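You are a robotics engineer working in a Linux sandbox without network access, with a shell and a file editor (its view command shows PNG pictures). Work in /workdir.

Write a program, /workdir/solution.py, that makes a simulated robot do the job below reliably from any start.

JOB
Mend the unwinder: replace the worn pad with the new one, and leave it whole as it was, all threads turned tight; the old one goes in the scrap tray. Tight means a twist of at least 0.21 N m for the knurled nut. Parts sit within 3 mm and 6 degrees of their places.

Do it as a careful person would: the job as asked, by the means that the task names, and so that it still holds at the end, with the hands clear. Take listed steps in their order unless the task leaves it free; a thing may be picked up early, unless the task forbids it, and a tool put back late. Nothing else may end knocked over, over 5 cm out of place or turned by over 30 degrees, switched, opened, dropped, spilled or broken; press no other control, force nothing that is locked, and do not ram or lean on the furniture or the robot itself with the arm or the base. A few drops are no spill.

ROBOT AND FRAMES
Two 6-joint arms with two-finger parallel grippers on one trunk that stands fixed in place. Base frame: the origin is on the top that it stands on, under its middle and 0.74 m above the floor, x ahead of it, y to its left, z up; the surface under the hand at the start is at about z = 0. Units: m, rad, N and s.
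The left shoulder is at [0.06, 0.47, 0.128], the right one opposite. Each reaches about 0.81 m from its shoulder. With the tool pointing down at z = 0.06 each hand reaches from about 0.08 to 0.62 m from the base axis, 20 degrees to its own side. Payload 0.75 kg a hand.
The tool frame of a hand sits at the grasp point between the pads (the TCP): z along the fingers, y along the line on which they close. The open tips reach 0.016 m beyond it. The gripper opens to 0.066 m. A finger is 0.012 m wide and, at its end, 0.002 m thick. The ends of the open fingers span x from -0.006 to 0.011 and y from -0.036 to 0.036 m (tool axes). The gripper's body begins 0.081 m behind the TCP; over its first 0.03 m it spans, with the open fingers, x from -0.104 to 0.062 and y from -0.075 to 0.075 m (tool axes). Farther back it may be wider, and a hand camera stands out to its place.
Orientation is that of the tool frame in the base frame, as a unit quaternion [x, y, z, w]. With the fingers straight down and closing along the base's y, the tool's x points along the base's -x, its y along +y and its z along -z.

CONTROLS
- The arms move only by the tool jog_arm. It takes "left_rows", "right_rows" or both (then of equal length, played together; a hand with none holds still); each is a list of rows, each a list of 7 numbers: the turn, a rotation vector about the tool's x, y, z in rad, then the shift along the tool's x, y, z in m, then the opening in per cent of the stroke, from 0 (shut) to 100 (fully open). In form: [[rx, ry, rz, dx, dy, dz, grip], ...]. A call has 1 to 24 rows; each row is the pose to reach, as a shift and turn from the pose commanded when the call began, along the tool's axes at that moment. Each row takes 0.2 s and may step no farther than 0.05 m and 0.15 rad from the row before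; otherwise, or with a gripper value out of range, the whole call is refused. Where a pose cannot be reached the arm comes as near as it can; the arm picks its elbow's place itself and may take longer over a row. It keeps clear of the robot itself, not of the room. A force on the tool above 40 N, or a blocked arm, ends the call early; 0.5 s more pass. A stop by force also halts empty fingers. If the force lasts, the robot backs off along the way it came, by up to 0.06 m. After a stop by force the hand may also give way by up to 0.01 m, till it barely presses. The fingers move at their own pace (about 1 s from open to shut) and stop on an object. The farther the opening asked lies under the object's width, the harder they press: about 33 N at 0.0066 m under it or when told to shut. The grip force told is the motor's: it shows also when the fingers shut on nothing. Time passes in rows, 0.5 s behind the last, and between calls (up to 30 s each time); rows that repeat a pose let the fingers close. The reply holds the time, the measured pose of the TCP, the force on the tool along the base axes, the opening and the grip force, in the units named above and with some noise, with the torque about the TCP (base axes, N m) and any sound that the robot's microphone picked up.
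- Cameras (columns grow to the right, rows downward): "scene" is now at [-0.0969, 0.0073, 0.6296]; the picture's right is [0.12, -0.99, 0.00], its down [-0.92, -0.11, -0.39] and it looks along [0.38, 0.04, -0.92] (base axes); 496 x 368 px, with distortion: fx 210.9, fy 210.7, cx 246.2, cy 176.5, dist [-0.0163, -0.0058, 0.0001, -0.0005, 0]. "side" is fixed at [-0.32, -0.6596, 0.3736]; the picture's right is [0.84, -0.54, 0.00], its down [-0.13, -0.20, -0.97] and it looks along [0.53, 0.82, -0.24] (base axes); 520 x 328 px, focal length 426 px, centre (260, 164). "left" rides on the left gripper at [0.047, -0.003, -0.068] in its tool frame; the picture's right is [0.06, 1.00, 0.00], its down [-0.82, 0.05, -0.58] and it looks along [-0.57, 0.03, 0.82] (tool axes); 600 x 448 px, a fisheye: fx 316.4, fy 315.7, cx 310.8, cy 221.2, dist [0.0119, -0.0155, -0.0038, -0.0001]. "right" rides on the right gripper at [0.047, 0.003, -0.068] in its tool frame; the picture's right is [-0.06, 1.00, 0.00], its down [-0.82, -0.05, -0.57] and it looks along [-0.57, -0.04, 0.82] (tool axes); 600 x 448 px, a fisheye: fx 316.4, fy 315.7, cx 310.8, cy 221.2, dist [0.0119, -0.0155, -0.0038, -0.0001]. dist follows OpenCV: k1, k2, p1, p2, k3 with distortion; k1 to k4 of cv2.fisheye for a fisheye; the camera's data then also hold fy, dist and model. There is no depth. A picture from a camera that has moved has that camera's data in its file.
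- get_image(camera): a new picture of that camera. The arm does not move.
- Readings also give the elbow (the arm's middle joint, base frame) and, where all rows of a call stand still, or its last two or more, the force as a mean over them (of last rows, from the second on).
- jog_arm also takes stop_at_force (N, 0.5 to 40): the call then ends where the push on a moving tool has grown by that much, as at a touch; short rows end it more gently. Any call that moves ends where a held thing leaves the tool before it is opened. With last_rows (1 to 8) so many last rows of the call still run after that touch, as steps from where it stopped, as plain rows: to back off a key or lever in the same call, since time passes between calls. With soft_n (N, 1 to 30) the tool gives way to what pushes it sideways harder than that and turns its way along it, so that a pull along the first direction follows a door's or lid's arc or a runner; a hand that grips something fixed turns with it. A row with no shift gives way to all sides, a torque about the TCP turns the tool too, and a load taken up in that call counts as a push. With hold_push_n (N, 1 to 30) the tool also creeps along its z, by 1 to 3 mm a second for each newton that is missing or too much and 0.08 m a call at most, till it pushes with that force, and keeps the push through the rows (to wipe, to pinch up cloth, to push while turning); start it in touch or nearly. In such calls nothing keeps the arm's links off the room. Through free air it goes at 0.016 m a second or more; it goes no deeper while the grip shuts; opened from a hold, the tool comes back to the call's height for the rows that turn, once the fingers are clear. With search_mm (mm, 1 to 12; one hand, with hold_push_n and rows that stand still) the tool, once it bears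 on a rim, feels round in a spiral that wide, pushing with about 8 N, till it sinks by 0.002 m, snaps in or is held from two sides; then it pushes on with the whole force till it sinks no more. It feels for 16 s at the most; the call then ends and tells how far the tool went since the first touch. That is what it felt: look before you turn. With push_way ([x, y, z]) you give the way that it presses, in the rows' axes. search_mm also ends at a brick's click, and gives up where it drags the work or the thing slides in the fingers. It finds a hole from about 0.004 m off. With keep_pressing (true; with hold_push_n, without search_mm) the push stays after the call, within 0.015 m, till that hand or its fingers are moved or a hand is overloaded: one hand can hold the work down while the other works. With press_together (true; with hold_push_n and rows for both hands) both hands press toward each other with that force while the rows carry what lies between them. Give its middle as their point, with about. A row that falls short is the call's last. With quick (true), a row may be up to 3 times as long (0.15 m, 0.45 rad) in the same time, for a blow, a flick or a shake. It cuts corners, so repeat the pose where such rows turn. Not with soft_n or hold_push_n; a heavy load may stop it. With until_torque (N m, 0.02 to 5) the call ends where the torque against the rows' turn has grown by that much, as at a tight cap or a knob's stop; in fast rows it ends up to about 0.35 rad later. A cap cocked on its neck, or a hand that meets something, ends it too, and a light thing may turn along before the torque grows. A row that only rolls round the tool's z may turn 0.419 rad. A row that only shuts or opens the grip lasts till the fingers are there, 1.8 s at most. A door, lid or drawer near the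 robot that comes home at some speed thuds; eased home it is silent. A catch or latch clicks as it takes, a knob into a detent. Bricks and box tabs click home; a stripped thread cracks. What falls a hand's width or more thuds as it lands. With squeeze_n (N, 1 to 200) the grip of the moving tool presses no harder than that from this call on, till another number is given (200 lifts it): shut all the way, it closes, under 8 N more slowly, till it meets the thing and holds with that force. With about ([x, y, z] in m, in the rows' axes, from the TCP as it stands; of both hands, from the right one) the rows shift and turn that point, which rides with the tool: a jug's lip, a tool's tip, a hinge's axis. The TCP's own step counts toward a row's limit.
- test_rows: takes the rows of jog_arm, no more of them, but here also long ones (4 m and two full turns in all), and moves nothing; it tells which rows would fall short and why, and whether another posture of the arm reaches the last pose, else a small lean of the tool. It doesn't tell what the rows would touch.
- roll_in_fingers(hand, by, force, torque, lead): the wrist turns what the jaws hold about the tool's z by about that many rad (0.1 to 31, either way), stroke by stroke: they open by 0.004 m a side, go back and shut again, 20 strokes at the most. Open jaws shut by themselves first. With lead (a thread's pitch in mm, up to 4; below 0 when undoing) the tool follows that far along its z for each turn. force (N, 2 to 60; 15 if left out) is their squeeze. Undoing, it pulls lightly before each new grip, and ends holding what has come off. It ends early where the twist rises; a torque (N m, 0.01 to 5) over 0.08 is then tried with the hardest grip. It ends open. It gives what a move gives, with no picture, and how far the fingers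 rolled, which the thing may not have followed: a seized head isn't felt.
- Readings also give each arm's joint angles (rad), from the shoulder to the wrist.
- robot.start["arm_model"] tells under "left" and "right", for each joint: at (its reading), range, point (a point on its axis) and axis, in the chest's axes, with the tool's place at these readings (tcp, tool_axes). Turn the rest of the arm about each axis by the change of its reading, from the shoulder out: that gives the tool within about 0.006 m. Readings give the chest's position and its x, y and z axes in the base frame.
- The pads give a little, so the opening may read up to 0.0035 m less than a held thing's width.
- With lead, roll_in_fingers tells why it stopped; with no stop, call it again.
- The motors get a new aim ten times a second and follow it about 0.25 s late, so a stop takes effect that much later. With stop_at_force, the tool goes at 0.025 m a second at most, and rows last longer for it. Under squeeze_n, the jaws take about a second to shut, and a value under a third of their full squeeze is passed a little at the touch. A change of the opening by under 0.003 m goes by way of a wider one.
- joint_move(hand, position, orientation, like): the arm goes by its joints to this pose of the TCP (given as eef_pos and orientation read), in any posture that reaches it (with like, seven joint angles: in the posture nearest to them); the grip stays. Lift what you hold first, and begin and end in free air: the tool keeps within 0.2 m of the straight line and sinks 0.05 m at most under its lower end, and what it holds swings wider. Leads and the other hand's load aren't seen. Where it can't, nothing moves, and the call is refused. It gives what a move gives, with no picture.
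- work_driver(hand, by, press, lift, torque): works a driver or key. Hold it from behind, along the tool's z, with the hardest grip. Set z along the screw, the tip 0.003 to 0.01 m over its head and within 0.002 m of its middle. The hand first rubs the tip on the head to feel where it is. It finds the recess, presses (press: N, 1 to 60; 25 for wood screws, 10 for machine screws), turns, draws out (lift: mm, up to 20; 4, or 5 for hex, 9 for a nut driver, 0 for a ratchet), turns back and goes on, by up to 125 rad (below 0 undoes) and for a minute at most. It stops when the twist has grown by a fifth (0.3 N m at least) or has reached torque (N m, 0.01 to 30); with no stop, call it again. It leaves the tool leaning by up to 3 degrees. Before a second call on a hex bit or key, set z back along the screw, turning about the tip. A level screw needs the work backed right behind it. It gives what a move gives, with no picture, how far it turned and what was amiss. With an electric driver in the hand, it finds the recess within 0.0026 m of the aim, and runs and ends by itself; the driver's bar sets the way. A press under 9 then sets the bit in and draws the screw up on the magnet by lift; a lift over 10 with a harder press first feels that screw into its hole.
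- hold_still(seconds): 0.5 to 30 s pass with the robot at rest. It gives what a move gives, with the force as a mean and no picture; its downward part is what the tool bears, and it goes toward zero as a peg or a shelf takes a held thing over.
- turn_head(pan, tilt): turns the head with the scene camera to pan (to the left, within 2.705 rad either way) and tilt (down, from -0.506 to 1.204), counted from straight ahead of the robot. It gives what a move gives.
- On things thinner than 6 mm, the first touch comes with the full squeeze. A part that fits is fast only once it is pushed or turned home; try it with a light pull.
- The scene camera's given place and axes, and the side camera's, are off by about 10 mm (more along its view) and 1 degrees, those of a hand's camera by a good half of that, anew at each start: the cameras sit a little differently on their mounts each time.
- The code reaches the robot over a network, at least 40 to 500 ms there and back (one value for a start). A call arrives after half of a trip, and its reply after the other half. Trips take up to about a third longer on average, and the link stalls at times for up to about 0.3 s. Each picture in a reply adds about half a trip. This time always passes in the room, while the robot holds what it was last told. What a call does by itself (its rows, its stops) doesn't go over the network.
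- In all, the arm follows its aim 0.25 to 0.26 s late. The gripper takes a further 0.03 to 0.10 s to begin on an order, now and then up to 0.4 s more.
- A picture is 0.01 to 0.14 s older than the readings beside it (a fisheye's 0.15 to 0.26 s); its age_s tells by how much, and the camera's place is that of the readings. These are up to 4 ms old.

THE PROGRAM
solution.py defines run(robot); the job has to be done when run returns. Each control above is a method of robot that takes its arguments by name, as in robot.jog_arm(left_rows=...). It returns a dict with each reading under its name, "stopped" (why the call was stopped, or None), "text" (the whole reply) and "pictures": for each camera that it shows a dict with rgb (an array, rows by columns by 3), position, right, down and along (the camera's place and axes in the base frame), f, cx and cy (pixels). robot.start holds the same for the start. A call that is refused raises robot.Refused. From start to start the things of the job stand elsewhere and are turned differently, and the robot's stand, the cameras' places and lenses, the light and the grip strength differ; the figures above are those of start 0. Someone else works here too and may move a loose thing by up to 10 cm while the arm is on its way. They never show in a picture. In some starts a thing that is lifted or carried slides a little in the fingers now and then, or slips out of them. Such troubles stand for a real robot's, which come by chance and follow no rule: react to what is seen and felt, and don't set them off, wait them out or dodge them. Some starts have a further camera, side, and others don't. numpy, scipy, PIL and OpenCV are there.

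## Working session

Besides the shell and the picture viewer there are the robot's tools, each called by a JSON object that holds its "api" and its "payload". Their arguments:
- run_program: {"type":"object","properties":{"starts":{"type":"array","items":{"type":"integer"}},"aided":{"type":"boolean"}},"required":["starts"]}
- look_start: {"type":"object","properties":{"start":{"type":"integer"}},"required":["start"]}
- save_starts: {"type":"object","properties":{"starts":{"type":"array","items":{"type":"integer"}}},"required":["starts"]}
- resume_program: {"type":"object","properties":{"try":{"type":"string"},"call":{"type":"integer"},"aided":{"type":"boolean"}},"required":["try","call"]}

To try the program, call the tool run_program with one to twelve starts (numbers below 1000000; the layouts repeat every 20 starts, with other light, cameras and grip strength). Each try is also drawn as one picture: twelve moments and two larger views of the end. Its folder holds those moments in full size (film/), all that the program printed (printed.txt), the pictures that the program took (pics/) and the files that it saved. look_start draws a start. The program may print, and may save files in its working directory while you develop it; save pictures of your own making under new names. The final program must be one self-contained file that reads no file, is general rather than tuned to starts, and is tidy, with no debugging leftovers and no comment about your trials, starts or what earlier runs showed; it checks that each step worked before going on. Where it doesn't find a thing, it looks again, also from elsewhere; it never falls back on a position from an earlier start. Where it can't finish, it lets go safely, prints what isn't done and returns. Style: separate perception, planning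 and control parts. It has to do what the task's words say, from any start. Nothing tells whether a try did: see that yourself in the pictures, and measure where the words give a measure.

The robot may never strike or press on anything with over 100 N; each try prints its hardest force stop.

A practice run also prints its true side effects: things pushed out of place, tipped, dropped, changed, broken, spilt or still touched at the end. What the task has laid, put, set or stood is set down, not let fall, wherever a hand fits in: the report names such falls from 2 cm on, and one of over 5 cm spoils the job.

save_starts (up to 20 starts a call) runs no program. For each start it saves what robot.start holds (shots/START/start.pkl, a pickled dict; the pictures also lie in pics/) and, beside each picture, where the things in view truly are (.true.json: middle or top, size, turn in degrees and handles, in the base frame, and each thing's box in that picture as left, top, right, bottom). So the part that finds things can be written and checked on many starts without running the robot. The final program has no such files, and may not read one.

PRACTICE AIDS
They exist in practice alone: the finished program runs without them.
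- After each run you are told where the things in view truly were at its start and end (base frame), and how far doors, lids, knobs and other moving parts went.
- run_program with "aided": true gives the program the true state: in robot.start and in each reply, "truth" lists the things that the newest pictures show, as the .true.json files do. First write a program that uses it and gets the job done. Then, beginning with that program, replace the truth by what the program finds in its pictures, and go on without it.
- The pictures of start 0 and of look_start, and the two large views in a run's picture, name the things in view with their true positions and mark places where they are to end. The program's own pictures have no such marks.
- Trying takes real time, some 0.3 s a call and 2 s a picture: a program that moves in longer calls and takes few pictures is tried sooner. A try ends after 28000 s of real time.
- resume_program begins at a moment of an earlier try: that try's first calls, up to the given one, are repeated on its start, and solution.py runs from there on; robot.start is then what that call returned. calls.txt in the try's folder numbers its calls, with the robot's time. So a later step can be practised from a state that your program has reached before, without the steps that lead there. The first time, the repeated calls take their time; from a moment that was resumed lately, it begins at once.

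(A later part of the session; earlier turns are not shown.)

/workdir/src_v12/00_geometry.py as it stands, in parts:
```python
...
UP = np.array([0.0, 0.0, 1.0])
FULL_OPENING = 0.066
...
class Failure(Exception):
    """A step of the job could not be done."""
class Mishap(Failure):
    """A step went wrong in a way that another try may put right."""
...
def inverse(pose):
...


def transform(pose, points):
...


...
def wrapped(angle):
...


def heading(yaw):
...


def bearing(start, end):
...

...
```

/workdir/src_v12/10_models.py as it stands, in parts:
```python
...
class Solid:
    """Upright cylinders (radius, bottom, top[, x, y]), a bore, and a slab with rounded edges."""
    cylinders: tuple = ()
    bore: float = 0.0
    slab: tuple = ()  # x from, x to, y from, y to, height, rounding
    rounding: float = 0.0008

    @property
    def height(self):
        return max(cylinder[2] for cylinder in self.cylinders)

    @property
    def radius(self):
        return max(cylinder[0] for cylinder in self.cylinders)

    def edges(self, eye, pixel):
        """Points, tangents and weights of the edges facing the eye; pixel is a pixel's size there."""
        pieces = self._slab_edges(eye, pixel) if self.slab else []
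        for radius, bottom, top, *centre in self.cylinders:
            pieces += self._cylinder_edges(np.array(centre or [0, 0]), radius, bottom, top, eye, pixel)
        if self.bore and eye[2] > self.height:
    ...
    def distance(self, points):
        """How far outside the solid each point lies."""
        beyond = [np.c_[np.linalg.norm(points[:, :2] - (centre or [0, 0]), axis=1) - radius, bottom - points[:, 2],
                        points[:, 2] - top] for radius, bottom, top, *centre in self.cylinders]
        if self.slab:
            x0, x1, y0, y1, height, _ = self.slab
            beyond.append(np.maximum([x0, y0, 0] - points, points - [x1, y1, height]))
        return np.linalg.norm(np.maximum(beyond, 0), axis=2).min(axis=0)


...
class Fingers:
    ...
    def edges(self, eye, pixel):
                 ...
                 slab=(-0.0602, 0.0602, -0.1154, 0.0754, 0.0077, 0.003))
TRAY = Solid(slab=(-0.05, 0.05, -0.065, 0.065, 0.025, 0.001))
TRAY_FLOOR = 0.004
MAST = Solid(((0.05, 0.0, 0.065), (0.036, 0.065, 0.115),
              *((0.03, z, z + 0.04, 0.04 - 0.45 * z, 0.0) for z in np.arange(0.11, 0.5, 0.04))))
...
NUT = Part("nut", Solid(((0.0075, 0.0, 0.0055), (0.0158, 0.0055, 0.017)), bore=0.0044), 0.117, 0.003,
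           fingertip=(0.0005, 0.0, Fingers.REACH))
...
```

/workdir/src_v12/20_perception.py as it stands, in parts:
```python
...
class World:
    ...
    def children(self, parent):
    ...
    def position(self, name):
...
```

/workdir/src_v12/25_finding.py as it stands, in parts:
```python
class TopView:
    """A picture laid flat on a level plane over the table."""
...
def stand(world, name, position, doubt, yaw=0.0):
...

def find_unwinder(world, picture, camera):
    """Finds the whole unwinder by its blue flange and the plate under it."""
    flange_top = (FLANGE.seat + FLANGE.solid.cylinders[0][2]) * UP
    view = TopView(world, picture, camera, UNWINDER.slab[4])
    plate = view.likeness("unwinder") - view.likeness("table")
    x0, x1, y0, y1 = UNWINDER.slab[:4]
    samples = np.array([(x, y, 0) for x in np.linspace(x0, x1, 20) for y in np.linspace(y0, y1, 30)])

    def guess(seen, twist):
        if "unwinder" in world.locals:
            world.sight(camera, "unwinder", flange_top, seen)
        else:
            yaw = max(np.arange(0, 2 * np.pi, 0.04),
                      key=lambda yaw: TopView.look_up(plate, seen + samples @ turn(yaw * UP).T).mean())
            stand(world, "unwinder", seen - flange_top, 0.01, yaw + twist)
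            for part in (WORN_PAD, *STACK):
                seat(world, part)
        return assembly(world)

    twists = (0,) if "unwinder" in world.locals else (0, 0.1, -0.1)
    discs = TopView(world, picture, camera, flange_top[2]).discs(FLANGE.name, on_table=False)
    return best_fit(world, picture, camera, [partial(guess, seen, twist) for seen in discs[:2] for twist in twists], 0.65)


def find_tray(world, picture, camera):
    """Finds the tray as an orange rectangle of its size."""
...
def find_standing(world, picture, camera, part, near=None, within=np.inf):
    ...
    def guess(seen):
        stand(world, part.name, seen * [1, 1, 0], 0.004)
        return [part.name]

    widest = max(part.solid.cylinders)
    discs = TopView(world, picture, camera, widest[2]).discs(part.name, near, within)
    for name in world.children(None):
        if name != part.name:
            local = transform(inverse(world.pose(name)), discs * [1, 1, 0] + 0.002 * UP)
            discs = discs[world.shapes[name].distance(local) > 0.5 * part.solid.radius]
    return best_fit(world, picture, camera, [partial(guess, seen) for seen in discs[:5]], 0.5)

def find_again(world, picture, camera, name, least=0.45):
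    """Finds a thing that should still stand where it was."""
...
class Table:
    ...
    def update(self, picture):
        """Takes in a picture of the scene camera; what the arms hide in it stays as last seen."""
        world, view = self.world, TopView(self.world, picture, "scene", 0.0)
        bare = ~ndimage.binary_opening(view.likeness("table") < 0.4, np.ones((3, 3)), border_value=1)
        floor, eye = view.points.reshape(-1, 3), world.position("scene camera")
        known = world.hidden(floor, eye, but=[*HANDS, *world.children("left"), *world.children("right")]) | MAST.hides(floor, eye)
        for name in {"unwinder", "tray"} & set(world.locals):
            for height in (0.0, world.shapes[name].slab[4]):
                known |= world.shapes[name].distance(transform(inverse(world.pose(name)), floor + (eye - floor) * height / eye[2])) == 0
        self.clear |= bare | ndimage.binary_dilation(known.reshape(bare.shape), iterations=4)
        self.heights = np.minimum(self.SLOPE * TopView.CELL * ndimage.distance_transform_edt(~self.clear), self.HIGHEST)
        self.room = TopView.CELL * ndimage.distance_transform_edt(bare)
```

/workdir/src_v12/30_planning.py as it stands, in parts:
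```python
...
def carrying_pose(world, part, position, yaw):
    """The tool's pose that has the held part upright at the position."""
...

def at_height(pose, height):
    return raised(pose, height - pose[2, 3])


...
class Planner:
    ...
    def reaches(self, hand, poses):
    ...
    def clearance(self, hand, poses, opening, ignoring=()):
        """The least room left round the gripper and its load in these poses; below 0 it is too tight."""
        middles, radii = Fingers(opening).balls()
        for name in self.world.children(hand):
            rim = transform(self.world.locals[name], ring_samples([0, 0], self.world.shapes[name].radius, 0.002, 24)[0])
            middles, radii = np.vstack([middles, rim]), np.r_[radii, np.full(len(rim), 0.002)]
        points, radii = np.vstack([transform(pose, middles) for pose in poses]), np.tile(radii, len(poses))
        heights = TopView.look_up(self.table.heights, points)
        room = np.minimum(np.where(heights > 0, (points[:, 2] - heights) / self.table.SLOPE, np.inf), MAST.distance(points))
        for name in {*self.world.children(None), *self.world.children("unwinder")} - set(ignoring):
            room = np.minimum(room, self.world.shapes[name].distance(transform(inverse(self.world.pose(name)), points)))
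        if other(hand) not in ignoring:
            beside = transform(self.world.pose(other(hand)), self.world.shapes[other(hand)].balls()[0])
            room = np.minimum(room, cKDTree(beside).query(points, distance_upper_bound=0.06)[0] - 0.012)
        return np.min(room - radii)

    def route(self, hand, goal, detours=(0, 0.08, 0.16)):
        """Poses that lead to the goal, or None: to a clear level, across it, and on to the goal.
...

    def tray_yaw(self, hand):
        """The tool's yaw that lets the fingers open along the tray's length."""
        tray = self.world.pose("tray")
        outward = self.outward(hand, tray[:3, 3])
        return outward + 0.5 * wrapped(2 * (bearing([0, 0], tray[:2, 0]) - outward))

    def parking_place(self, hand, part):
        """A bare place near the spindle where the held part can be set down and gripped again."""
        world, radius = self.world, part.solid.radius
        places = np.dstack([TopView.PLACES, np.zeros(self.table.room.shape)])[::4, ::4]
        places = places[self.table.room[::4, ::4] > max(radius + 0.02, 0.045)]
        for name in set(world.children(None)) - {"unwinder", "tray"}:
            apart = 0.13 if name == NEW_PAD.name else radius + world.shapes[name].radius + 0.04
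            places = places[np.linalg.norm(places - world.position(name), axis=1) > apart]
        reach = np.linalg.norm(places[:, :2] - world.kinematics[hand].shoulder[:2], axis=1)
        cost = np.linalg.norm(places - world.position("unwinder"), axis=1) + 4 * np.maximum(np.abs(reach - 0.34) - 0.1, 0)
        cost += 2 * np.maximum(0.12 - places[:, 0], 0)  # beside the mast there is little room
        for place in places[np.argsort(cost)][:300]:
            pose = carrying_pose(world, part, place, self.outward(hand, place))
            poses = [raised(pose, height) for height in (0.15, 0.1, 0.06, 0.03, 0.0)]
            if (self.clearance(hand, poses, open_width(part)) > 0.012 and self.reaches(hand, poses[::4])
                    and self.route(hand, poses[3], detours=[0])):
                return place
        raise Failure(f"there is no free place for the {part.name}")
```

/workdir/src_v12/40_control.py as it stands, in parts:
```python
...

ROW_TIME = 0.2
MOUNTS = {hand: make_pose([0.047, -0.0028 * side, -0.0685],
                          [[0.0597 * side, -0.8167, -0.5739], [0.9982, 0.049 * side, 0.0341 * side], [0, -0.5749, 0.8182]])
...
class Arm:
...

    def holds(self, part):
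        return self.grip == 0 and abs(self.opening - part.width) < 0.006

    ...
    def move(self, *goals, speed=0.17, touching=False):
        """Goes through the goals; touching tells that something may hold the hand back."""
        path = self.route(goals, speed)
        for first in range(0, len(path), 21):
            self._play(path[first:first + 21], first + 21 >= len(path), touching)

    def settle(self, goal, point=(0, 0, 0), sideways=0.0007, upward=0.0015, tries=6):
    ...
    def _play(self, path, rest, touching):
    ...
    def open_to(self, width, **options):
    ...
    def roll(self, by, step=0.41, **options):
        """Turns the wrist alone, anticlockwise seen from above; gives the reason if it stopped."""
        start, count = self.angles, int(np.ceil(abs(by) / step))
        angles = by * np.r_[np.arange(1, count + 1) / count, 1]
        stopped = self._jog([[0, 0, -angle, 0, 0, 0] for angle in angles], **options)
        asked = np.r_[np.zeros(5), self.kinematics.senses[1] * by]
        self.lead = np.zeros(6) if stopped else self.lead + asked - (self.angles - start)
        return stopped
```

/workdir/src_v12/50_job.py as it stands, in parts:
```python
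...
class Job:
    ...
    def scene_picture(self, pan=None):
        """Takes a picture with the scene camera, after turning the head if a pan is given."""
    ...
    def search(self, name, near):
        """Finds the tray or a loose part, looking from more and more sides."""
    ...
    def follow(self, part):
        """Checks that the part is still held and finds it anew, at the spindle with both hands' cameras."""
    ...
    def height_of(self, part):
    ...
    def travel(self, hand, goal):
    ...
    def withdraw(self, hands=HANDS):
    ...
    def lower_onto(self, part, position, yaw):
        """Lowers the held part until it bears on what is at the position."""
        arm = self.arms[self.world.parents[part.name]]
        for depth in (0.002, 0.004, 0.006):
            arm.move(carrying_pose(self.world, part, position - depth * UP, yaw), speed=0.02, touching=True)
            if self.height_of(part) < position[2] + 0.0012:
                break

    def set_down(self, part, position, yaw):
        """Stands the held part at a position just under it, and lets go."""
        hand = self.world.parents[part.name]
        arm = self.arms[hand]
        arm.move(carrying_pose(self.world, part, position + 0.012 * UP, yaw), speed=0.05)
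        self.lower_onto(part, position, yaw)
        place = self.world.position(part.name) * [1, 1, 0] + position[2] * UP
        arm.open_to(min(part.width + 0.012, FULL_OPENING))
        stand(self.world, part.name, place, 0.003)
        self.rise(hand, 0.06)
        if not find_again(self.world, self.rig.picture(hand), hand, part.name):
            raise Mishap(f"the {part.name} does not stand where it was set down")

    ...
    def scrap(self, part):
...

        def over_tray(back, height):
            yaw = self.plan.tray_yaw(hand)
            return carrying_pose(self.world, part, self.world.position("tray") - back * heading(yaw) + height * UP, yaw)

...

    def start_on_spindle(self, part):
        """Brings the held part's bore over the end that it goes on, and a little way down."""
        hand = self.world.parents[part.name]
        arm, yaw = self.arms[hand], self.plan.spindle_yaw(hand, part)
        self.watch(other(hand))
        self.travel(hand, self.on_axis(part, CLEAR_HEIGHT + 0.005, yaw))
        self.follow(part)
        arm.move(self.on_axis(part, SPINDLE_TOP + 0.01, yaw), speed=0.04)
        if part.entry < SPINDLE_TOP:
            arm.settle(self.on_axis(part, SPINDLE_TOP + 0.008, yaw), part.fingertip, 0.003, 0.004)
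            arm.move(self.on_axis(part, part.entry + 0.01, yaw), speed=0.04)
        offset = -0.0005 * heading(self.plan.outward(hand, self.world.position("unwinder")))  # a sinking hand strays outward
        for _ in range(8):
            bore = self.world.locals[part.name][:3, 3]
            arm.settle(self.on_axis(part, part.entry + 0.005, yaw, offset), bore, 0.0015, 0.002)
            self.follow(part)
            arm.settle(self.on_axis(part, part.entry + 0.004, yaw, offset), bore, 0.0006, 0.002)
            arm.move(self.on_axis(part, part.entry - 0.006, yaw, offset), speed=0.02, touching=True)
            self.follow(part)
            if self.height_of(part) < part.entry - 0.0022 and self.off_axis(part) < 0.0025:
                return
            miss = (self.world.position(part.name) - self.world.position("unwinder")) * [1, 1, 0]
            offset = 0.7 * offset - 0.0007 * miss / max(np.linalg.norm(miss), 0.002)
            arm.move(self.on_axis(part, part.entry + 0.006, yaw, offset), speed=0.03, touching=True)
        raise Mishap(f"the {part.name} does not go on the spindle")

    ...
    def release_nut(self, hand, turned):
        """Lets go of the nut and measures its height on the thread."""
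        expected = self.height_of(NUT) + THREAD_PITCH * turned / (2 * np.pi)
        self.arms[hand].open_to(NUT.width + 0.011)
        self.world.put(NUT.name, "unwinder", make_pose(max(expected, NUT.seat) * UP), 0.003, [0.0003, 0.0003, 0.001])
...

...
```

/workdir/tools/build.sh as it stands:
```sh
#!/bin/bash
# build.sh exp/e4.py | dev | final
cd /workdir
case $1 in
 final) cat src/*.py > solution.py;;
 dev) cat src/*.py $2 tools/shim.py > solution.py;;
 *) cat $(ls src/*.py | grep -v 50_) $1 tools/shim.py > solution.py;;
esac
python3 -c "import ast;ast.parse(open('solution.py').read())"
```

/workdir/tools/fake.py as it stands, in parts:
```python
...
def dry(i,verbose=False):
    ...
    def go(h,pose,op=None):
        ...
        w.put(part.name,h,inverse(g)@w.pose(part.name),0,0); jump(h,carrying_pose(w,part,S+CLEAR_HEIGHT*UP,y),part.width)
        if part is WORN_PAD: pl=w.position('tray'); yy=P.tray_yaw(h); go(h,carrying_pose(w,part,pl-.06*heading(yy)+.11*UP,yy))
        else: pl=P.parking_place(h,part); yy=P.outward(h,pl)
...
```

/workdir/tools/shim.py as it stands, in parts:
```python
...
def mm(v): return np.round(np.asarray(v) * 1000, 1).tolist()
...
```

```bash
cd /workdir && python3 tools/show.py 012_start3 1 600 448 2 p64 p66 p67 p69
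```

```text
(no output)
```

View /workdir/view/a.png

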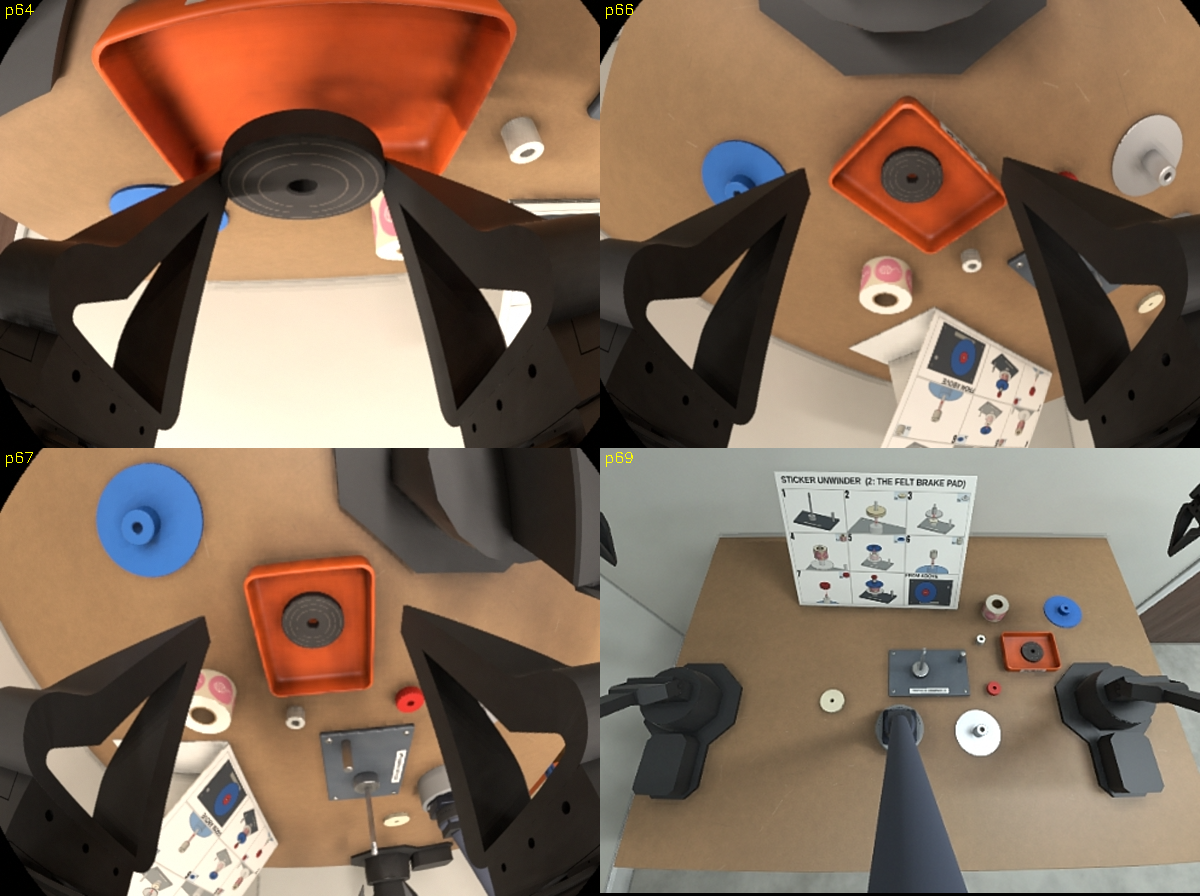

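```bash
cd /workdir && python3 - <<'E'
import re
def sub(f,a,b,n=1):
    s=open(f).read(); assert s.count(a)==n,(f,a,s.count(a)); open(f,'w').write(s.replace(a,b))
m='src/10_models.py'
sub(m,'''    """Upright cylinders (radius, bottom, top[, x, y]), a bore, and a slab with rounded edges."""
    cylinders: tuple = ()
    bore: float = 0.0
    slab: tuple = ()  # x from, x to, y from, y to, height, rounding
''','''    """Upright cylinders (radius, bottom, top[, x, y]), a bore, and a slab with rounded edges."""
    cylinders: tuple = ()
    bore: float = 0.0
    slab: tuple = ()  # x from, x to, y from, y to, height, rounding
    wall: float = np.inf  # thickness, where the slab is hollow
''')
sub(m,'''            beyond.append(np.maximum([x0, y0, 0] - points, points - [x1, y1, height]))
        return np.linalg.norm(np.maximum(beyond, 0), axis=2).min(axis=0)
''','''            outside = np.maximum([x0, y0, 0] - points, points - [x1, y1, height])
            outside[:, 0] = np.maximum(outside[:, 0], -outside[:, :2].max(axis=1) - self.wall)
            beyond.append(outside)
        return np.linalg.norm(np.maximum(beyond, 0), axis=2).min(axis=0)

    def covers(self, points):
        """Which points lie within the slab's outline."""
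        x0, x1, y0, y1 = self.slab[:4]
        return np.all((points[..., :2] > [x0, y0]) & (points[..., :2] < [x1, y1]), axis=-1)
''')
sub(m,'''TRAY = Solid(slab=(-0.05, 0.05, -0.065, 0.065, 0.025, 0.001))
TRAY_FLOOR = 0.004
''','''TRAY = Solid(slab=(-0.05, 0.05, -0.065, 0.065, 0.025, 0.001), wall=0.004)
FLOORS = {"unwinder": 0.008, "tray": 0.004}
TURRET = Solid(((0.075, 0.0, 0.09), (0.065, 0.09, 0.18)))  # under each shoulder
''')
f='src/25_finding.py'
sub(f,'''world.shapes[name].distance(transform(inverse(world.pose(name)), floor + (eye - floor) * height / eye[2])) == 0''',
'''world.shapes[name].covers(transform(inverse(world.pose(name)), floor + (eye - floor) * height / eye[2]))''')
sub(f,'''        for name in {"unwinder", "tray"} & set(world.locals):''','''        for name in set(FLOORS) & set(world.locals):''')
sub(f,'''def find_unwinder(''','''def ground(world, position):
    """The point under a position on which a loose part would stand."""
    floors = [FLOORS[name] for name in set(FLOORS) & set(world.locals)
              if world.shapes[name].covers(transform(inverse(world.pose(name)), position))]
    return np.r_[position[:2], max(floors, default=0.0)]


def find_unwinder(''')
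sub(f,'''        stand(world, part.name, seen * [1, 1, 0], 0.004)
        return [part.name]

    widest = max(part.solid.cylinders)
    discs = TopView(world, picture, camera, widest[2]).discs(part.name, near, within)
    for name in world.children(None):
        if name != part.name:
            local = transform(inverse(world.pose(name)), discs * [1, 1, 0] + 0.002 * UP)
            discs = discs[world.shapes[name].distance(local) > 0.5 * part.solid.radius]
''','''        stand(world, part.name, ground(world, seen), 0.004)
        return [part.name]

    widest = max(part.solid.cylinders)
    discs = TopView(world, picture, camera, widest[2]).discs(part.name, near, within, on_table=near is None)
    for name in set(world.children(None)) - {part.name}:
        local = transform(inverse(world.pose(name)), discs * [1, 1, 0] + 0.018 * UP)
        discs = discs[world.shapes[name].distance(local) > min(0.5 * part.solid.radius, 0.01)]
''')
p='src/30_planning.py'
sub(p,'''        for name in {*self.world.children(None), *self.world.children("unwinder")} - set(ignoring):''','''        for kinematics in self.world.kinematics.values():
            room = np.minimum(room, TURRET.distance(points - kinematics.shoulder * [1, 1, 0]))
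        for name in {*self.world.children(None), *self.world.children("unwinder")} - set(ignoring):''')
s=open(p).read()
a=s.index('    def tray_yaw('); b=s.index('    def parking_place(')
s=s[:a]+'''    def tray_place(self, hand, part):
        """A place in the tray and a yaw of the tool that leave room round the gripper."""
        tray = self.world.pose("tray")
        outward = self.outward(hand, tray[:3, 3])
        lengthwise = outward + 0.5 * wrapped(2 * (bearing([0, 0], tray[:2, 0]) - outward))  # for the opening fingers
        best, most = None, -0.004
        for yaw in lengthwise + np.array([0, 0.2, -0.2, 0.4, -0.4, 0.6, -0.6]):
            for ahead in (0, 0.006, 0.012):
                place = ground(self.world, tray[:3, 3]) + ahead * heading(yaw)
                pose = carrying_pose(self.world, part, place, yaw)
                room = min(self.clearance(hand, [pose], release_width(part), ["tray"]) - 0.005,
                           self.clearance(hand, [pose], release_width(part)), 0.001)
                if room > most + 0.0005 and self.reaches(hand, [pose]):
                    best, most = (place, yaw), room
        if best is None:
            raise Failure(f"the {hand} hand cannot get into the tray")
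        return best

'''+s[b:]
open(p,'w').write(s)
sub(p,'''def at_height(''','''def release_width(part):
    return min(part.width + 0.011, FULL_OPENING)


def at_height(''')
sub(p,'''set(world.children(None)) - {"unwinder", "tray"}''','''set(world.children(None)) - set(FLOORS)''')
c='src/40_control.py'
sub(c,'''        start, count = self.angles, int(np.ceil(abs(by) / step))
''','''        start, count = self.angles, int(np.clip(np.ceil(abs(by) / step), 1, MOST_ROWS - 1))
''')
sub(c,'''ROW_TIME = 0.2
''','''ROW_TIME, MOST_ROWS = 0.2, 24
''')
sub(c,'''        path = self.route(goals, speed)
        for first in range(0, len(path), 21):
            self._play(path[first:first + 21], first + 21 >= len(path), touching)
''','''        path, count = self.route(goals, speed), MOST_ROWS - 3
        for first in range(0, len(path), count):
            self._play(path[first:first + count], first + count >= len(path), touching)
''')
sub(c,'''    def holds(self, part):''','''    @property
    def bears(self):
        """Whether the hand presses down on something by more than the joints' friction could feign."""
        return self.rig.reading[f"{self.hand}_wrist_force"][2] > 8

    def holds(self, part):''')
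j='src/50_job.py'
sub(j,'''        for depth in (0.002, 0.004, 0.006):
            arm.move(carrying_pose(self.world, part, position - depth * UP, yaw), speed=0.02, touching=True)
            if self.height_of(part) < position[2] + 0.0012:
                break
''','''        for depth in (0.001, 0.003, 0.005):
            arm.move(carrying_pose(self.world, part, position - depth * UP, yaw), speed=0.02, touching=True)
            if self.height_of(part) < position[2] + 0.0006 or arm.bears:
                break
        if self.height_of(part) > position[2] + 0.009:
            raise Mishap(f"the {part.name} cannot be lowered all the way")
''')
sub(j,'''arm.open_to(min(part.width + 0.012, FULL_OPENING))''','''arm.open_to(release_width(part))''',2)
sub(j,'''open_to(NUT.width + 0.011)''','''open_to(release_width(NUT))''')
s=open(j).read()
a=s.index('        def over_tray('); b=s.index('    def start_on_spindle(')
s=s[:a]+'''        def hover(back, height):
            place, yaw = self.plan.tray_place(hand, part)
            self.travel(hand, carrying_pose(self.world, part, place - back * heading(yaw) + height * UP, yaw))
            return self.rig.picture(hand)

        find_tray(self.world, self.scene_picture(), "scene")
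        picture = hover(0.04, 0.11)
        if not (find_tray(self.world, picture, hand) or find_again(self.world, picture, hand, "tray", 0.35)):
            self.withdraw([hand])
            self.search("tray", self.world.position("tray"))
            raise Mishap("the tray is not where it was")
        if not find_again(self.world, hover(0.0, 0.045), hand, "tray", 0.3):
            raise Mishap("the tray is no longer under the hand")
        self.follow(part)
        self.set_down(part, *self.plan.tray_place(hand, part))

'''+s[b:]
open(j,'w').write(s)
sub('tools/fake.py','''pl=w.position('tray'); yy=P.tray_yaw(h); go(h,carrying_pose(w,part,pl-.06*heading(yy)+.11*UP,yy))''','''pl,yy=P.tray_place(h,part); out.append(f"T{mm(pl-w.position('tray'))[:2]}{int(np.degrees(yy))}/{mm(P.clearance(h,[carrying_pose(w,part,pl,yy)],.065))}/{mm(P.clearance(h,[carrying_pose(w,part,pl,yy)],.065,['tray']))}"); go(h,carrying_pose(w,part,pl-.04*heading(yy)+.11*UP,yy))''')
E
nproc; seq 0 19 | xargs -P 4 -n 5 python3 tools/fake.py | sort -n
```

```text
2
0 l[29 33] l[ 5 20] l[40 35] l[30 43] l[40 50] T[0.0, 0.0]0/5.5/81.9 r[ 19 -21]14 l-45 l0 l0 l0 l0 l0 6.6
1 l[24 32] l[29 39] l[ 1 17] l[37 40] l[30 50] T[0.0, 0.0]0/5.5/71.6 r[ 20 -24] l-45 l0 l0 l0 l0 l0 11.7
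2 l[35 15] l[32 22] l[24 28] l[11 23] l[38 31] T[0.0, 0.0]0/5.5/80.6 r[ 30 -22] l-28 l0 l0 l0 l0 l0 3.4
3 r[ 26 -22] r[ 12 -23] r[ 36 -27] r[  5 -17] r[ 35 -41] T[5.5, -2.3]-23/1.6/22.8 r[ 22 -33] l-11 r0 r0 r0 r0 r0 4.4
4 l[40 20] l[20 11] l[29 20] l[17 19] l[38 31] T[0.0, 0.0]0/5.5/79.8 r[ 39 -22] l-17 l0 l0 l0 l0 l0 * 8.1
5 l[26 21] l[24 28] l[30 45] l[41 51] l[ 0 17] T[0.0, 0.0]0/5.5/81.0 r[ 29 -22] l-11 l0 l0 * l0 l0 l0 7.6
6 l[38 20] l[31 22] l[23 28] l[37 28] l[44 38] T[0.0, 0.0]0/5.5/81.9 r[ 38 -22] l-11 l0 l0 l0 l0 l0 5.5
7 l[23 23] l[16 26] l[ 5 22] l[25 32] l[30 45] T[0.0, 0.0]0/5.5/41.0 r[ 20 -27] l-11 l0 l0 l0 l0 l0 8.7
8 r[ 11 -22] r[  5 -17] r[ 35 -33] r[ 30 -45] r[ 48 -38] T[0.0, 0.0]-11/2.1/9.0 r[ 21 -32] l-11 r0 * r0 r0 r0 r0 8.1
9 l[30 21] l[26 27] l[34 34] l[13  9] l[48 38] T[0.0, 0.0]0/5.5/81.9 r[ 29 -21] l-34 l0 l0 l0 l0 l0 4.8
10 l[25 21] l[31 17] l[25 32] l[30 44] l[41 50] T[0.0, 0.0]0/5.5/81.0 r[ 28 -22] l-40 l0 * l0 l0 l0 l0 5.8
11 l[28 13] l[23 19] l[26 28] l[30 40] l[ 1 17] T[0.0, 0.0]0/5.5/83.0 r[ 20 -22] l51 l0 l0 l0 l0 l0 8.6
12 l[30 10] l[10 14] l[30 31] l[ 6 21] l[43 35] T[0.0, 0.0]0/5.5/38.6 r[ 24 -29] l-11 l0 l0 l0 l0 l0 8.1
13 l[30 19] l[17 20] l[24 28] l[35 34] l[30 46] T[0.0, 0.0]0/5.5/81.1 r[ 29 -23] l-11 l0 l0 l0 l0 l0 4.8
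14 l[18 28] l[30 53] l[-4 17] l[10 31] l[-11  31] T[0.0, 0.0]0/5.5/80.0 r[ 18 -22]14 l45 l0 l0 l0 * l0 l0 10.3
15 l[40 19] l[14 11] l[34 28] l[13 20] l[43 39] T[0.0, 0.0]0/5.5/82.7 r[ 37 -22] l-11 l0 l0 l0 l0 l0 10.8
16 l[35 21] l[28 23] l[34 32] l[20 27] l[43 43] T[0.0, 0.0]0/5.5/84.1 r[ 40 -22] l28 l0 l0 l0 l0 l0 4.4
17 l[26 26] l[34 28] l[28 37] l[42 29] l[ 1 17] T[0.0, 0.0]0/5.5/83.1 r[ 18 -22]14 l-11 l0 l0 l0 l0 l0 9.1
18 l[25 22] l[18 22] l[26 33] l[10 20] l[41 37] T[0.0, 0.0]0/5.5/80.5 r[ 30 -21] l40 l0 l0 l0 l0 l0 4.8
19 l[31 11] l[31 19] l[24 26] l[11 25] l[37 32] T[0.0, 0.0]0/5.5/59.1 r[ 25 -26] l-40 l0 l0 l0 l0 l0 5.7
```

```bash
cd /workdir && tools/build.sh dev
```

```text
(no output)
```

{"api": "run_program", "payload": {"starts": [20,5,7,8,10,11,12,13,35,16,17,19], "aided": true}}

```text
start 20: the program ran to its end; ended at 1723 s after 999 calls; force stops 5, the hardest at 62 N; side effects: none; picture: runs/013_start20/film.png
truly, at the start (base frame, m): new pad middle [0.171, 0.25, 0.005], turned 139.0 degrees; spool platter middle [0.14, 0.05, 0.055], turned -90.0 degrees; sticker roll middle [0.14, 0.05, 0.06], turned -90.0 degrees; top flange middle [0.14, 0.05, 0.089], turned -90.0 degrees; spacer sleeve middle [0.14, 0.05, 0.108], turned -90.0 degrees; knurled nut middle [0.14, 0.05, 0.125], turned -90.0 degrees; pad tray top [0.19, -0.22, 0.004], turned -90.0 degrees; unwinder leaflet middle [0.403, 0.017, 0.133], turned -86.0 degrees; scrap tray middle [0.19, -0.22, 0.013], turned -90.0 degrees
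truly, at the end (base frame, m): new pad middle [0.14, 0.05, 0.031], turned 162.0 degrees; spool platter middle [0.14, 0.05, 0.055], turned -68.0 degrees; sticker roll middle [0.14, 0.049, 0.06], turned -93.0 degrees; top flange middle [0.14, 0.049, 0.089], turned -90.0 degrees; spacer sleeve middle [0.14, 0.049, 0.108], turned -68.0 degrees; knurled nut middle [0.14, 0.05, 0.125], turned -79.0 degrees; worn pad middle [0.196, -0.219, 0.009], turned -169.0 degrees; pad tray top [0.19, -0.219, 0.004], turned -90.0 degrees; scrap tray middle [0.19, -0.219, 0.013], turned -90.0 degrees
Trying again: the right hand was stopped (stopped in row 13 (right hand): the force on the tool passed its limit at 59 N (the readings are from after the stop); the commanded pose is now the measured one).
Trying again: the left hand was stopped (stopped in row 8 (left hand): the held thing left the tool; the commanded pose is now the measured one).
Trying again: the sleeve is not seen in the fingers.
Trying again: the fingers did not close on the nut.
Trying again: the left hand was stopped (stopped in row 7 (left hand): the force on the tool passed its limit at 40 N (the readings are from after the stop); the commanded pose is now the measured one).
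Trying again: the left hand was stopped (stopped in row 6 (left hand): the force on the tool passed its limit at 40 N (the readings are from after the stop); the commanded pose is now the measured one).
The nut is tight, at about 0.37 N m.
The unwinder is mended, and the worn pad is in the scrap tray.

start 5: the program ran to its end; ended at 1387 s after 813 calls; force stops 4, the hardest at 62 N; side effects: none; picture: runs/013_start5/film.png
truly, at the start (base frame, m): new pad middle [0.13, 0.196, 0.005], turned -162.0 degrees; spool platter middle [0.24, 0.05, 0.055], turned -90.0 degrees; sticker roll middle [0.24, 0.05, 0.06], turned -90.0 degrees; top flange middle [0.24, 0.05, 0.089], turned -90.0 degrees; spacer sleeve middle [0.24, 0.05, 0.108], turned -90.0 degrees; knurled nut middle [0.24, 0.05, 0.125], turned -90.0 degrees; pad tray top [0.29, -0.22, 0.004], turned -90.0 degrees; unwinder leaflet middle [0.469, 0.193, 0.133], turned -72.0 degrees; scrap tray middle [0.29, -0.22, 0.013], turned -90.0 degrees
truly, at the end (base frame, m): new pad middle [0.24, 0.049, 0.031], turned -141.0 degrees; spool platter middle [0.24, 0.049, 0.055], turned -91.0 degrees; sticker roll middle [0.24, 0.049, 0.06], turned -89.0 degrees; top flange middle [0.241, 0.05, 0.089], turned -91.0 degrees; spacer sleeve middle [0.24, 0.05, 0.108], turned -91.0 degrees; knurled nut middle [0.24, 0.05, 0.125], turned -127.0 degrees; worn pad middle [0.291, -0.218, 0.009], turned -162.0 degrees; pad tray top [0.291, -0.22, 0.004], turned -90.0 degrees; scrap tray middle [0.291, -0.22, 0.013], turned -90.0 degrees; unwinder leaflet middle [0.469, 0.193, 0.133], turned -72.0 degrees
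Trying again: the sleeve does not sit in its place.
Trying again: the left hand was stopped (stopped in row 6 (left hand): the force on the tool passed its limit at 40 N (the readings are from after the stop); the commanded pose is now the measured one).
Trying again: the left hand was stopped (stopped in row 6 (left hand): the force on the tool passed its limit at 40 N (the readings are from after the stop); the commanded pose is now the measured one).
The nut is tight, at about 0.36 N m.
The unwinder is mended, and the worn pad is in the scrap tray.

start 7: the program ran to its end; ended at 1282 s after 663 calls; force stops 2, the hardest at 61 N; side effects: none; picture: runs/013_start7/film.png
truly, at the start (base frame, m): new pad middle [0.133, 0.128, 0.005], turned -119.0 degrees; spool platter middle [0.14, 0.0, 0.055], turned -90.0 degrees; sticker roll middle [0.14, 0.0, 0.06], turned -90.0 degrees; top flange middle [0.14, 0.0, 0.089], turned -90.0 degrees; spacer sleeve middle [0.14, 0.0, 0.108], turned -90.0 degrees; knurled nut middle [0.14, 0.0, 0.125], turned -90.0 degrees; pad tray top [0.19, -0.27, 0.004], turned -90.0 degrees; unwinder leaflet middle [0.397, 0.17, 0.133], turned -105.0 degrees; scrap tray middle [0.19, -0.27, 0.013], turned -90.0 degrees
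truly, at the end (base frame, m): new pad middle [0.139, 0.0, 0.031], turned -109.0 degrees; spool platter middle [0.14, 0.0, 0.055], turned -86.0 degrees; sticker roll middle [0.14, -0.002, 0.06], turned -90.0 degrees; top flange middle [0.14, -0.001, 0.089], turned -88.0 degrees; spacer sleeve middle [0.14, -0.001, 0.108], turned -90.0 degrees; knurled nut middle [0.14, 0.0, 0.125], turned 153.0 degrees; worn pad middle [0.191, -0.269, 0.009], turned -170.0 degrees; pad tray top [0.19, -0.27, 0.004], turned -90.0 degrees; scrap tray middle [0.19, -0.27, 0.013], turned -90.0 degrees; unwinder leaflet middle [0.397, 0.17, 0.133], turned -105.0 degrees
Trying again: the left hand was stopped (stopped in row 7 (left hand): the force on the tool passed its limit at 40 N (the readings are from after the stop); the commanded pose is now the measured one).
The nut is tight, at about 0.40 N m.
The unwinder is mended, and the worn pad is in the scrap tray.

start 8: the program ran to its end; ended at 495 s after 256 calls; force stops 0; side effects: none; picture: runs/013_start8/film.png
truly, at the start (base frame, m): new pad middle [0.081, 0.166, 0.005], turned -27.0 degrees; spool platter middle [0.14, -0.05, 0.055], turned -90.0 degrees; sticker roll middle [0.14, -0.05, 0.06], turned -90.0 degrees; top flange middle [0.14, -0.05, 0.089], turned -90.0 degrees; spacer sleeve middle [0.14, -0.05, 0.108], turned -90.0 degrees; knurled nut middle [0.14, -0.05, 0.125], turned -90.0 degrees; pad tray top [0.19, -0.32, 0.004], turned -90.0 degrees; scrap tray middle [0.19, -0.32, 0.013], turned -90.0 degrees
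truly, at the end (base frame, m): new pad middle [0.14, -0.05, 0.031], turned 7.0 degrees; spool platter middle [-0.036, -0.243, 0.019], turned -57.0 degrees; sticker roll middle [0.313, -0.315, 0.02], turned -137.0 degrees; top flange middle [0.314, -0.446, 0.01], turned -165.0 degrees; spacer sleeve middle [0.036, -0.168, 0.009], turned -74.0 degrees; knurled nut middle [0.096, -0.221, 0.009], turned 122.0 degrees; worn pad middle [0.19, -0.33, 0.009], turned -179.0 degrees; pad tray top [0.19, -0.32, 0.004], turned -90.0 degrees; scrap tray middle [0.19, -0.32, 0.013], turned -90.0 degrees; unwinder leaflet middle [0.361, -0.005, 0.133], turned -86.0 degrees
Trying again: the new pad sticks on the spindle.
Stopped: the robot refused jog_arm: row 1 steps farther than a row can; nothing moved. Not done: put on the new pad; put on the platter; put on the roll; put on the flange; put on the sleeve; put on the nut.

start 10: the program ran to its end; ended at 1091 s after 559 calls; force stops 0; side effects: none; picture: runs/013_start10/film.png
truly, at the start (base frame, m): new pad middle [0.128, 0.22, 0.005], turned 93.0 degrees; spool platter middle [0.24, 0.05, 0.055], turned -90.0 degrees; sticker roll middle [0.24, 0.05, 0.06], turned -90.0 degrees; top flange middle [0.24, 0.05, 0.089], turned -90.0 degrees; spacer sleeve middle [0.24, 0.05, 0.108], turned -90.0 degrees; knurled nut middle [0.24, 0.05, 0.125], turned -90.0 degrees; pad tray top [0.29, -0.22, 0.004], turned -90.0 degrees; unwinder leaflet middle [0.495, 0.186, 0.133], turned -81.0 degrees; scrap tray middle [0.29, -0.22, 0.013], turned -90.0 degrees
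truly, at the end (base frame, m): new pad middle [0.241, 0.05, 0.031], turned 139.0 degrees; spool platter middle [0.24, 0.049, 0.055], turned -92.0 degrees; sticker roll middle [0.241, 0.049, 0.06], turned -90.0 degrees; top flange middle [0.24, 0.05, 0.089], turned -91.0 degrees; spacer sleeve middle [0.24, 0.05, 0.108], turned -90.0 degrees; knurled nut middle [0.24, 0.05, 0.125], turned 87.0 degrees; worn pad middle [0.299, -0.222, 0.009], turned -162.0 degrees; pad tray top [0.29, -0.22, 0.004], turned -90.0 degrees; scrap tray middle [0.29, -0.22, 0.013], turned -90.0 degrees
The nut is tight, at about 0.37 N m.
The unwinder is mended, and the worn pad is in the scrap tray.

start 11: the program ran to its end; ended at 1182 s after 575 calls; force stops 0; side effects: none; picture: runs/013_start11/film.png
truly, at the start (base frame, m): new pad middle [0.095, 0.258, 0.005], turned 84.0 degrees; spool platter middle [0.14, 0.05, 0.055], turned -90.0 degrees; sticker roll middle [0.14, 0.05, 0.06], turned -90.0 degrees; top flange middle [0.14, 0.05, 0.089], turned -90.0 degrees; spacer sleeve middle [0.14, 0.05, 0.108], turned -90.0 degrees; knurled nut middle [0.14, 0.05, 0.125], turned -90.0 degrees; pad tray top [0.19, -0.22, 0.004], turned -90.0 degrees; unwinder leaflet middle [0.442, 0.175, 0.133], turned -96.0 degrees; scrap tray middle [0.19, -0.22, 0.013], turned -90.0 degrees
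truly, at the end (base frame, m): new pad middle [0.14, 0.049, 0.031], turned 18.0 degrees; spool platter middle [0.14, 0.049, 0.055], turned -81.0 degrees; sticker roll middle [0.141, 0.05, 0.06], turned -93.0 degrees; top flange middle [0.14, 0.05, 0.089], turned -79.0 degrees; spacer sleeve middle [0.14, 0.05, 0.108], turned -78.0 degrees; knurled nut middle [0.14, 0.05, 0.125], turned 20.0 degrees; worn pad middle [0.189, -0.223, 0.009], turned -170.0 degrees; pad tray top [0.19, -0.22, 0.004], turned -90.0 degrees; scrap tray middle [0.19, -0.22, 0.013], turned -90.0 degrees; unwinder leaflet middle [0.442, 0.175, 0.133], turned -96.0 degrees
Trying again: the flange has left the fingers.
Trying again: the left hand was stopped (stopped in row 7 (left hand): the held thing left the tool; the commanded pose is now the measured one).
The nut is tight, at about 0.37 N m.
The unwinder is mended, and the worn pad is in the scrap tray.

start 12: the program ran to its end; ended at 961 s after 573 calls; force stops 1, the hardest at 61 N; side effects: none; picture: runs/013_start12/film.png
truly, at the start (base frame, m): new pad middle [0.189, 0.238, 0.005], turned -89.0 degrees; spool platter middle [0.19, 0.0, 0.055], turned -90.0 degrees; sticker roll middle [0.19, 0.0, 0.06], turned -90.0 degrees; top flange middle [0.19, 0.0, 0.089], turned -90.0 degrees; spacer sleeve middle [0.19, 0.0, 0.108], turned -90.0 degrees; knurled nut middle [0.19, 0.0, 0.125], turned -90.0 degrees; pad tray top [0.24, -0.27, 0.004], turned -90.0 degrees; unwinder leaflet middle [0.481, 0.059, 0.133], turned -86.0 degrees; scrap tray middle [0.24, -0.27, 0.013], turned -90.0 degrees
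truly, at the end (base frame, m): new pad middle [0.19, -0.001, 0.031], turned -92.0 degrees; spool platter middle [0.19, 0.0, 0.055], turned -90.0 degrees; sticker roll middle [0.191, 0.0, 0.06], turned -89.0 degrees; top flange middle [0.19, 0.0, 0.089], turned -89.0 degrees; spacer sleeve middle [0.19, 0.0, 0.108], turned -90.0 degrees; knurled nut middle [0.19, 0.0, 0.125], turned 30.0 degrees; worn pad middle [0.24, -0.269, 0.009], turned -165.0 degrees; pad tray top [0.24, -0.27, 0.004], turned -90.0 degrees; scrap tray middle [0.24, -0.27, 0.013], turned -90.0 degrees
Trying again: the sleeve cannot be lowered all the way.
The nut is tight, at about 0.36 N m.
The unwinder is mended, and the worn pad is in the scrap tray.

start 13: the program ran to its end; ended at 857 s after 527 calls; force stops 0; side effects: none; picture: runs/013_start13/film.png
truly, at the start (base frame, m): new pad middle [0.033, 0.165, 0.005], turned 26.0 degrees; spool platter middle [0.24, 0.05, 0.055], turned -90.0 degrees; sticker roll middle [0.24, 0.05, 0.06], turned -90.0 degrees; top flange middle [0.24, 0.05, 0.089], turned -90.0 degrees; spacer sleeve middle [0.24, 0.05, 0.108], turned -90.0 degrees; knurled nut middle [0.24, 0.05, 0.125], turned -90.0 degrees; pad tray top [0.29, -0.22, 0.004], turned -90.0 degrees; unwinder leaflet middle [0.497, 0.151, 0.133], turned -106.0 degrees; scrap tray middle [0.29, -0.22, 0.013], turned -90.0 degrees
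truly, at the end (base frame, m): new pad middle [0.24, 0.049, 0.031], turned 66.0 degrees; spool platter middle [0.239, 0.051, 0.055], turned -90.0 degrees; sticker roll middle [0.239, 0.05, 0.06], turned -89.0 degrees; top flange middle [0.241, 0.05, 0.089], turned -90.0 degrees; spacer sleeve middle [0.241, 0.05, 0.108], turned -90.0 degrees; knurled nut middle [0.24, 0.05, 0.125], turned 36.0 degrees; worn pad middle [0.294, -0.217, 0.009], turned -164.0 degrees; pad tray top [0.292, -0.218, 0.004], turned -90.0 degrees; scrap tray middle [0.292, -0.218, 0.013], turned -90.0 degrees
Trying again: the new pad sticks on the spindle.
The nut is tight, at about 0.35 N m.
The unwinder is mended, and the worn pad is in the scrap tray.

start 35: the program ran to its end; ended at 890 s after 588 calls; force stops 0; side effects: none; picture: runs/013_start35/film.png
truly, at the start (base frame, m): new pad middle [0.282, 0.169, 0.005], turned 85.0 degrees; spool platter middle [0.34, 0.05, 0.055], turned -90.0 degrees; sticker roll middle [0.34, 0.05, 0.06], turned -90.0 degrees; top flange middle [0.34, 0.05, 0.089], turned -90.0 degrees; spacer sleeve middle [0.34, 0.05, 0.108], turned -90.0 degrees; knurled nut middle [0.34, 0.05, 0.125], turned -90.0 degrees; pad tray top [0.39, -0.22, 0.004], turned -90.0 degrees; scrap tray middle [0.39, -0.22, 0.013], turned -90.0 degrees; unwinder leaflet middle [0.605, 0.163, 0.133], turned -100.0 degrees
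truly, at the end (base frame, m): new pad middle [0.341, 0.05, 0.031], turned 109.0 degrees; spool platter middle [0.34, 0.05, 0.055], turned -91.0 degrees; sticker roll middle [0.34, 0.049, 0.06], turned -91.0 degrees; top flange middle [0.341, 0.05, 0.089], turned -91.0 degrees; spacer sleeve middle [0.34, 0.05, 0.108], turned -92.0 degrees; knurled nut middle [0.34, 0.05, 0.125], turned -42.0 degrees; worn pad middle [0.389, -0.222, 0.009], turned -166.0 degrees; pad tray top [0.39, -0.22, 0.004], turned -90.0 degrees; scrap tray middle [0.39, -0.22, 0.013], turned -90.0 degrees
The nut is tight, at about 0.38 N m.
The unwinder is mended, and the worn pad is in the scrap tray.

start 16: the program ran to its end; ended at 430 s after 280 calls; force stops 0; side effects: none; picture: runs/013_start16/film.png
truly, at the start (base frame, m): new pad middle [0.175, 0.139, 0.005], turned -52.0 degrees; spool platter middle [0.34, 0.05, 0.055], turned -90.0 degrees; sticker roll middle [0.34, 0.05, 0.06], turned -90.0 degrees; top flange middle [0.34, 0.05, 0.089], turned -90.0 degrees; spacer sleeve middle [0.34, 0.05, 0.108], turned -90.0 degrees; knurled nut middle [0.34, 0.05, 0.125], turned -90.0 degrees; pad tray top [0.39, -0.22, 0.004], turned -90.0 degrees; unwinder leaflet middle [0.516, 0.123, 0.133], turned -94.0 degrees; scrap tray middle [0.39, -0.22, 0.013], turned -90.0 degrees
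truly, at the end (base frame, m): new pad middle [0.34, 0.05, 0.031], turned -65.0 degrees; spool platter middle [0.074, 0.222, 0.019], turned -119.0 degrees; sticker roll middle [0.194, 0.271, 0.02], turned -89.0 degrees; top flange middle [0.339, 0.32, 0.01], turned -64.0 degrees; spacer sleeve middle [0.269, 0.235, 0.009], turned -82.0 degrees; knurled nut middle [0.337, 0.214, 0.009], turned 75.0 degrees; worn pad middle [0.389, -0.219, 0.009], turned -151.0 degrees; pad tray top [0.39, -0.22, 0.004], turned -90.0 degrees; scrap tray middle [0.39, -0.22, 0.013], turned -90.0 degrees
Trying again: the new pad sticks on the spindle.
Trying again: the new pad sticks on the spindle.
Stopped: there is no free place for the new pad. Not done: put on the new pad; put on the platter; put on the roll; put on the flange; put on the sleeve; put on the nut.

start 17: the program ran to its end; ended at 1090 s after 570 calls; force stops 0; side effects: none; picture: runs/013_start17/film.png
truly, at the start (base frame, m): new pad middle [0.152, 0.191, 0.005], turned 129.0 degrees; spool platter middle [0.14, 0.05, 0.055], turned -90.0 degrees; sticker roll middle [0.14, 0.05, 0.06], turned -90.0 degrees; top flange middle [0.14, 0.05, 0.089], turned -90.0 degrees; spacer sleeve middle [0.14, 0.05, 0.108], turned -90.0 degrees; knurled nut middle [0.14, 0.05, 0.125], turned -90.0 degrees; pad tray top [0.19, -0.22, 0.004], turned -90.0 degrees; unwinder leaflet middle [0.438, -0.024, 0.133], turned -80.0 degrees; scrap tray middle [0.19, -0.22, 0.013], turned -90.0 degrees
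truly, at the end (base frame, m): new pad middle [0.14, 0.049, 0.031], turned 133.0 degrees; spool platter middle [0.14, 0.049, 0.055], turned -82.0 degrees; sticker roll middle [0.141, 0.049, 0.06], turned -91.0 degrees; top flange middle [0.14, 0.049, 0.089], turned -85.0 degrees; spacer sleeve middle [0.14, 0.05, 0.108], turned -89.0 degrees; knurled nut middle [0.14, 0.05, 0.125], turned 20.0 degrees; worn pad middle [0.189, -0.22, 0.009], turned 157.0 degrees; pad tray top [0.19, -0.22, 0.004], turned -90.0 degrees; scrap tray middle [0.19, -0.22, 0.013], turned -90.0 degrees
Trying again: the new pad sticks on the spindle.
The nut is tight, at about 0.38 N m.
The unwinder is mended, and the worn pad is in the scrap tray.

start 19: the program ran to its end; ended at 1631 s after 837 calls; force stops 4, the hardest at 62 N; side effects: none; picture: runs/013_start19/film.png
truly, at the start (base frame, m): new pad middle [0.171, 0.131, 0.005], turned -106.0 degrees; spool platter middle [0.19, 0.0, 0.055], turned -90.0 degrees; sticker roll middle [0.19, 0.0, 0.06], turned -90.0 degrees; top flange middle [0.19, 0.0, 0.089], turned -90.0 degrees; spacer sleeve middle [0.19, 0.0, 0.108], turned -90.0 degrees; knurled nut middle [0.19, 0.0, 0.125], turned -90.0 degrees; pad tray top [0.24, -0.27, 0.004], turned -90.0 degrees; unwinder leaflet middle [0.474, 0.011, 0.133], turned -96.0 degrees; scrap tray middle [0.24, -0.27, 0.013], turned -90.0 degrees
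truly, at the end (base frame, m): new pad middle [0.19, -0.001, 0.031], turned -96.0 degrees; spool platter middle [0.19, 0.0, 0.055], turned -89.0 degrees; sticker roll middle [0.19, 0.001, 0.06], turned -105.0 degrees; top flange middle [0.191, 0.0, 0.089], turned -89.0 degrees; spacer sleeve middle [0.19, 0.0, 0.108], turned -90.0 degrees; knurled nut middle [0.19, 0.0, 0.125], turned 125.0 degrees; worn pad middle [0.247, -0.268, 0.009], turned -164.0 degrees; pad tray top [0.24, -0.27, 0.004], turned -90.0 degrees; scrap tray middle [0.24, -0.27, 0.013], turned -90.0 degrees
Trying again: the new pad sticks on the spindle.
Trying again: the roll is no longer under the hand.
Trying again: the left hand was stopped (stopped in row 6 (left hand): the force on the tool passed its limit at 40 N (the readings are from after the stop); the commanded pose is now the measured one).
Trying again: the left hand was stopped (stopped in row 5 (left hand): the force on the tool passed its limit at 40 N (the readings are from after the stop); the commanded pose is now the measured one).
The nut is tight, at about 0.36 N m.
The unwinder is mended, and the worn pad is in the scrap tray.
```

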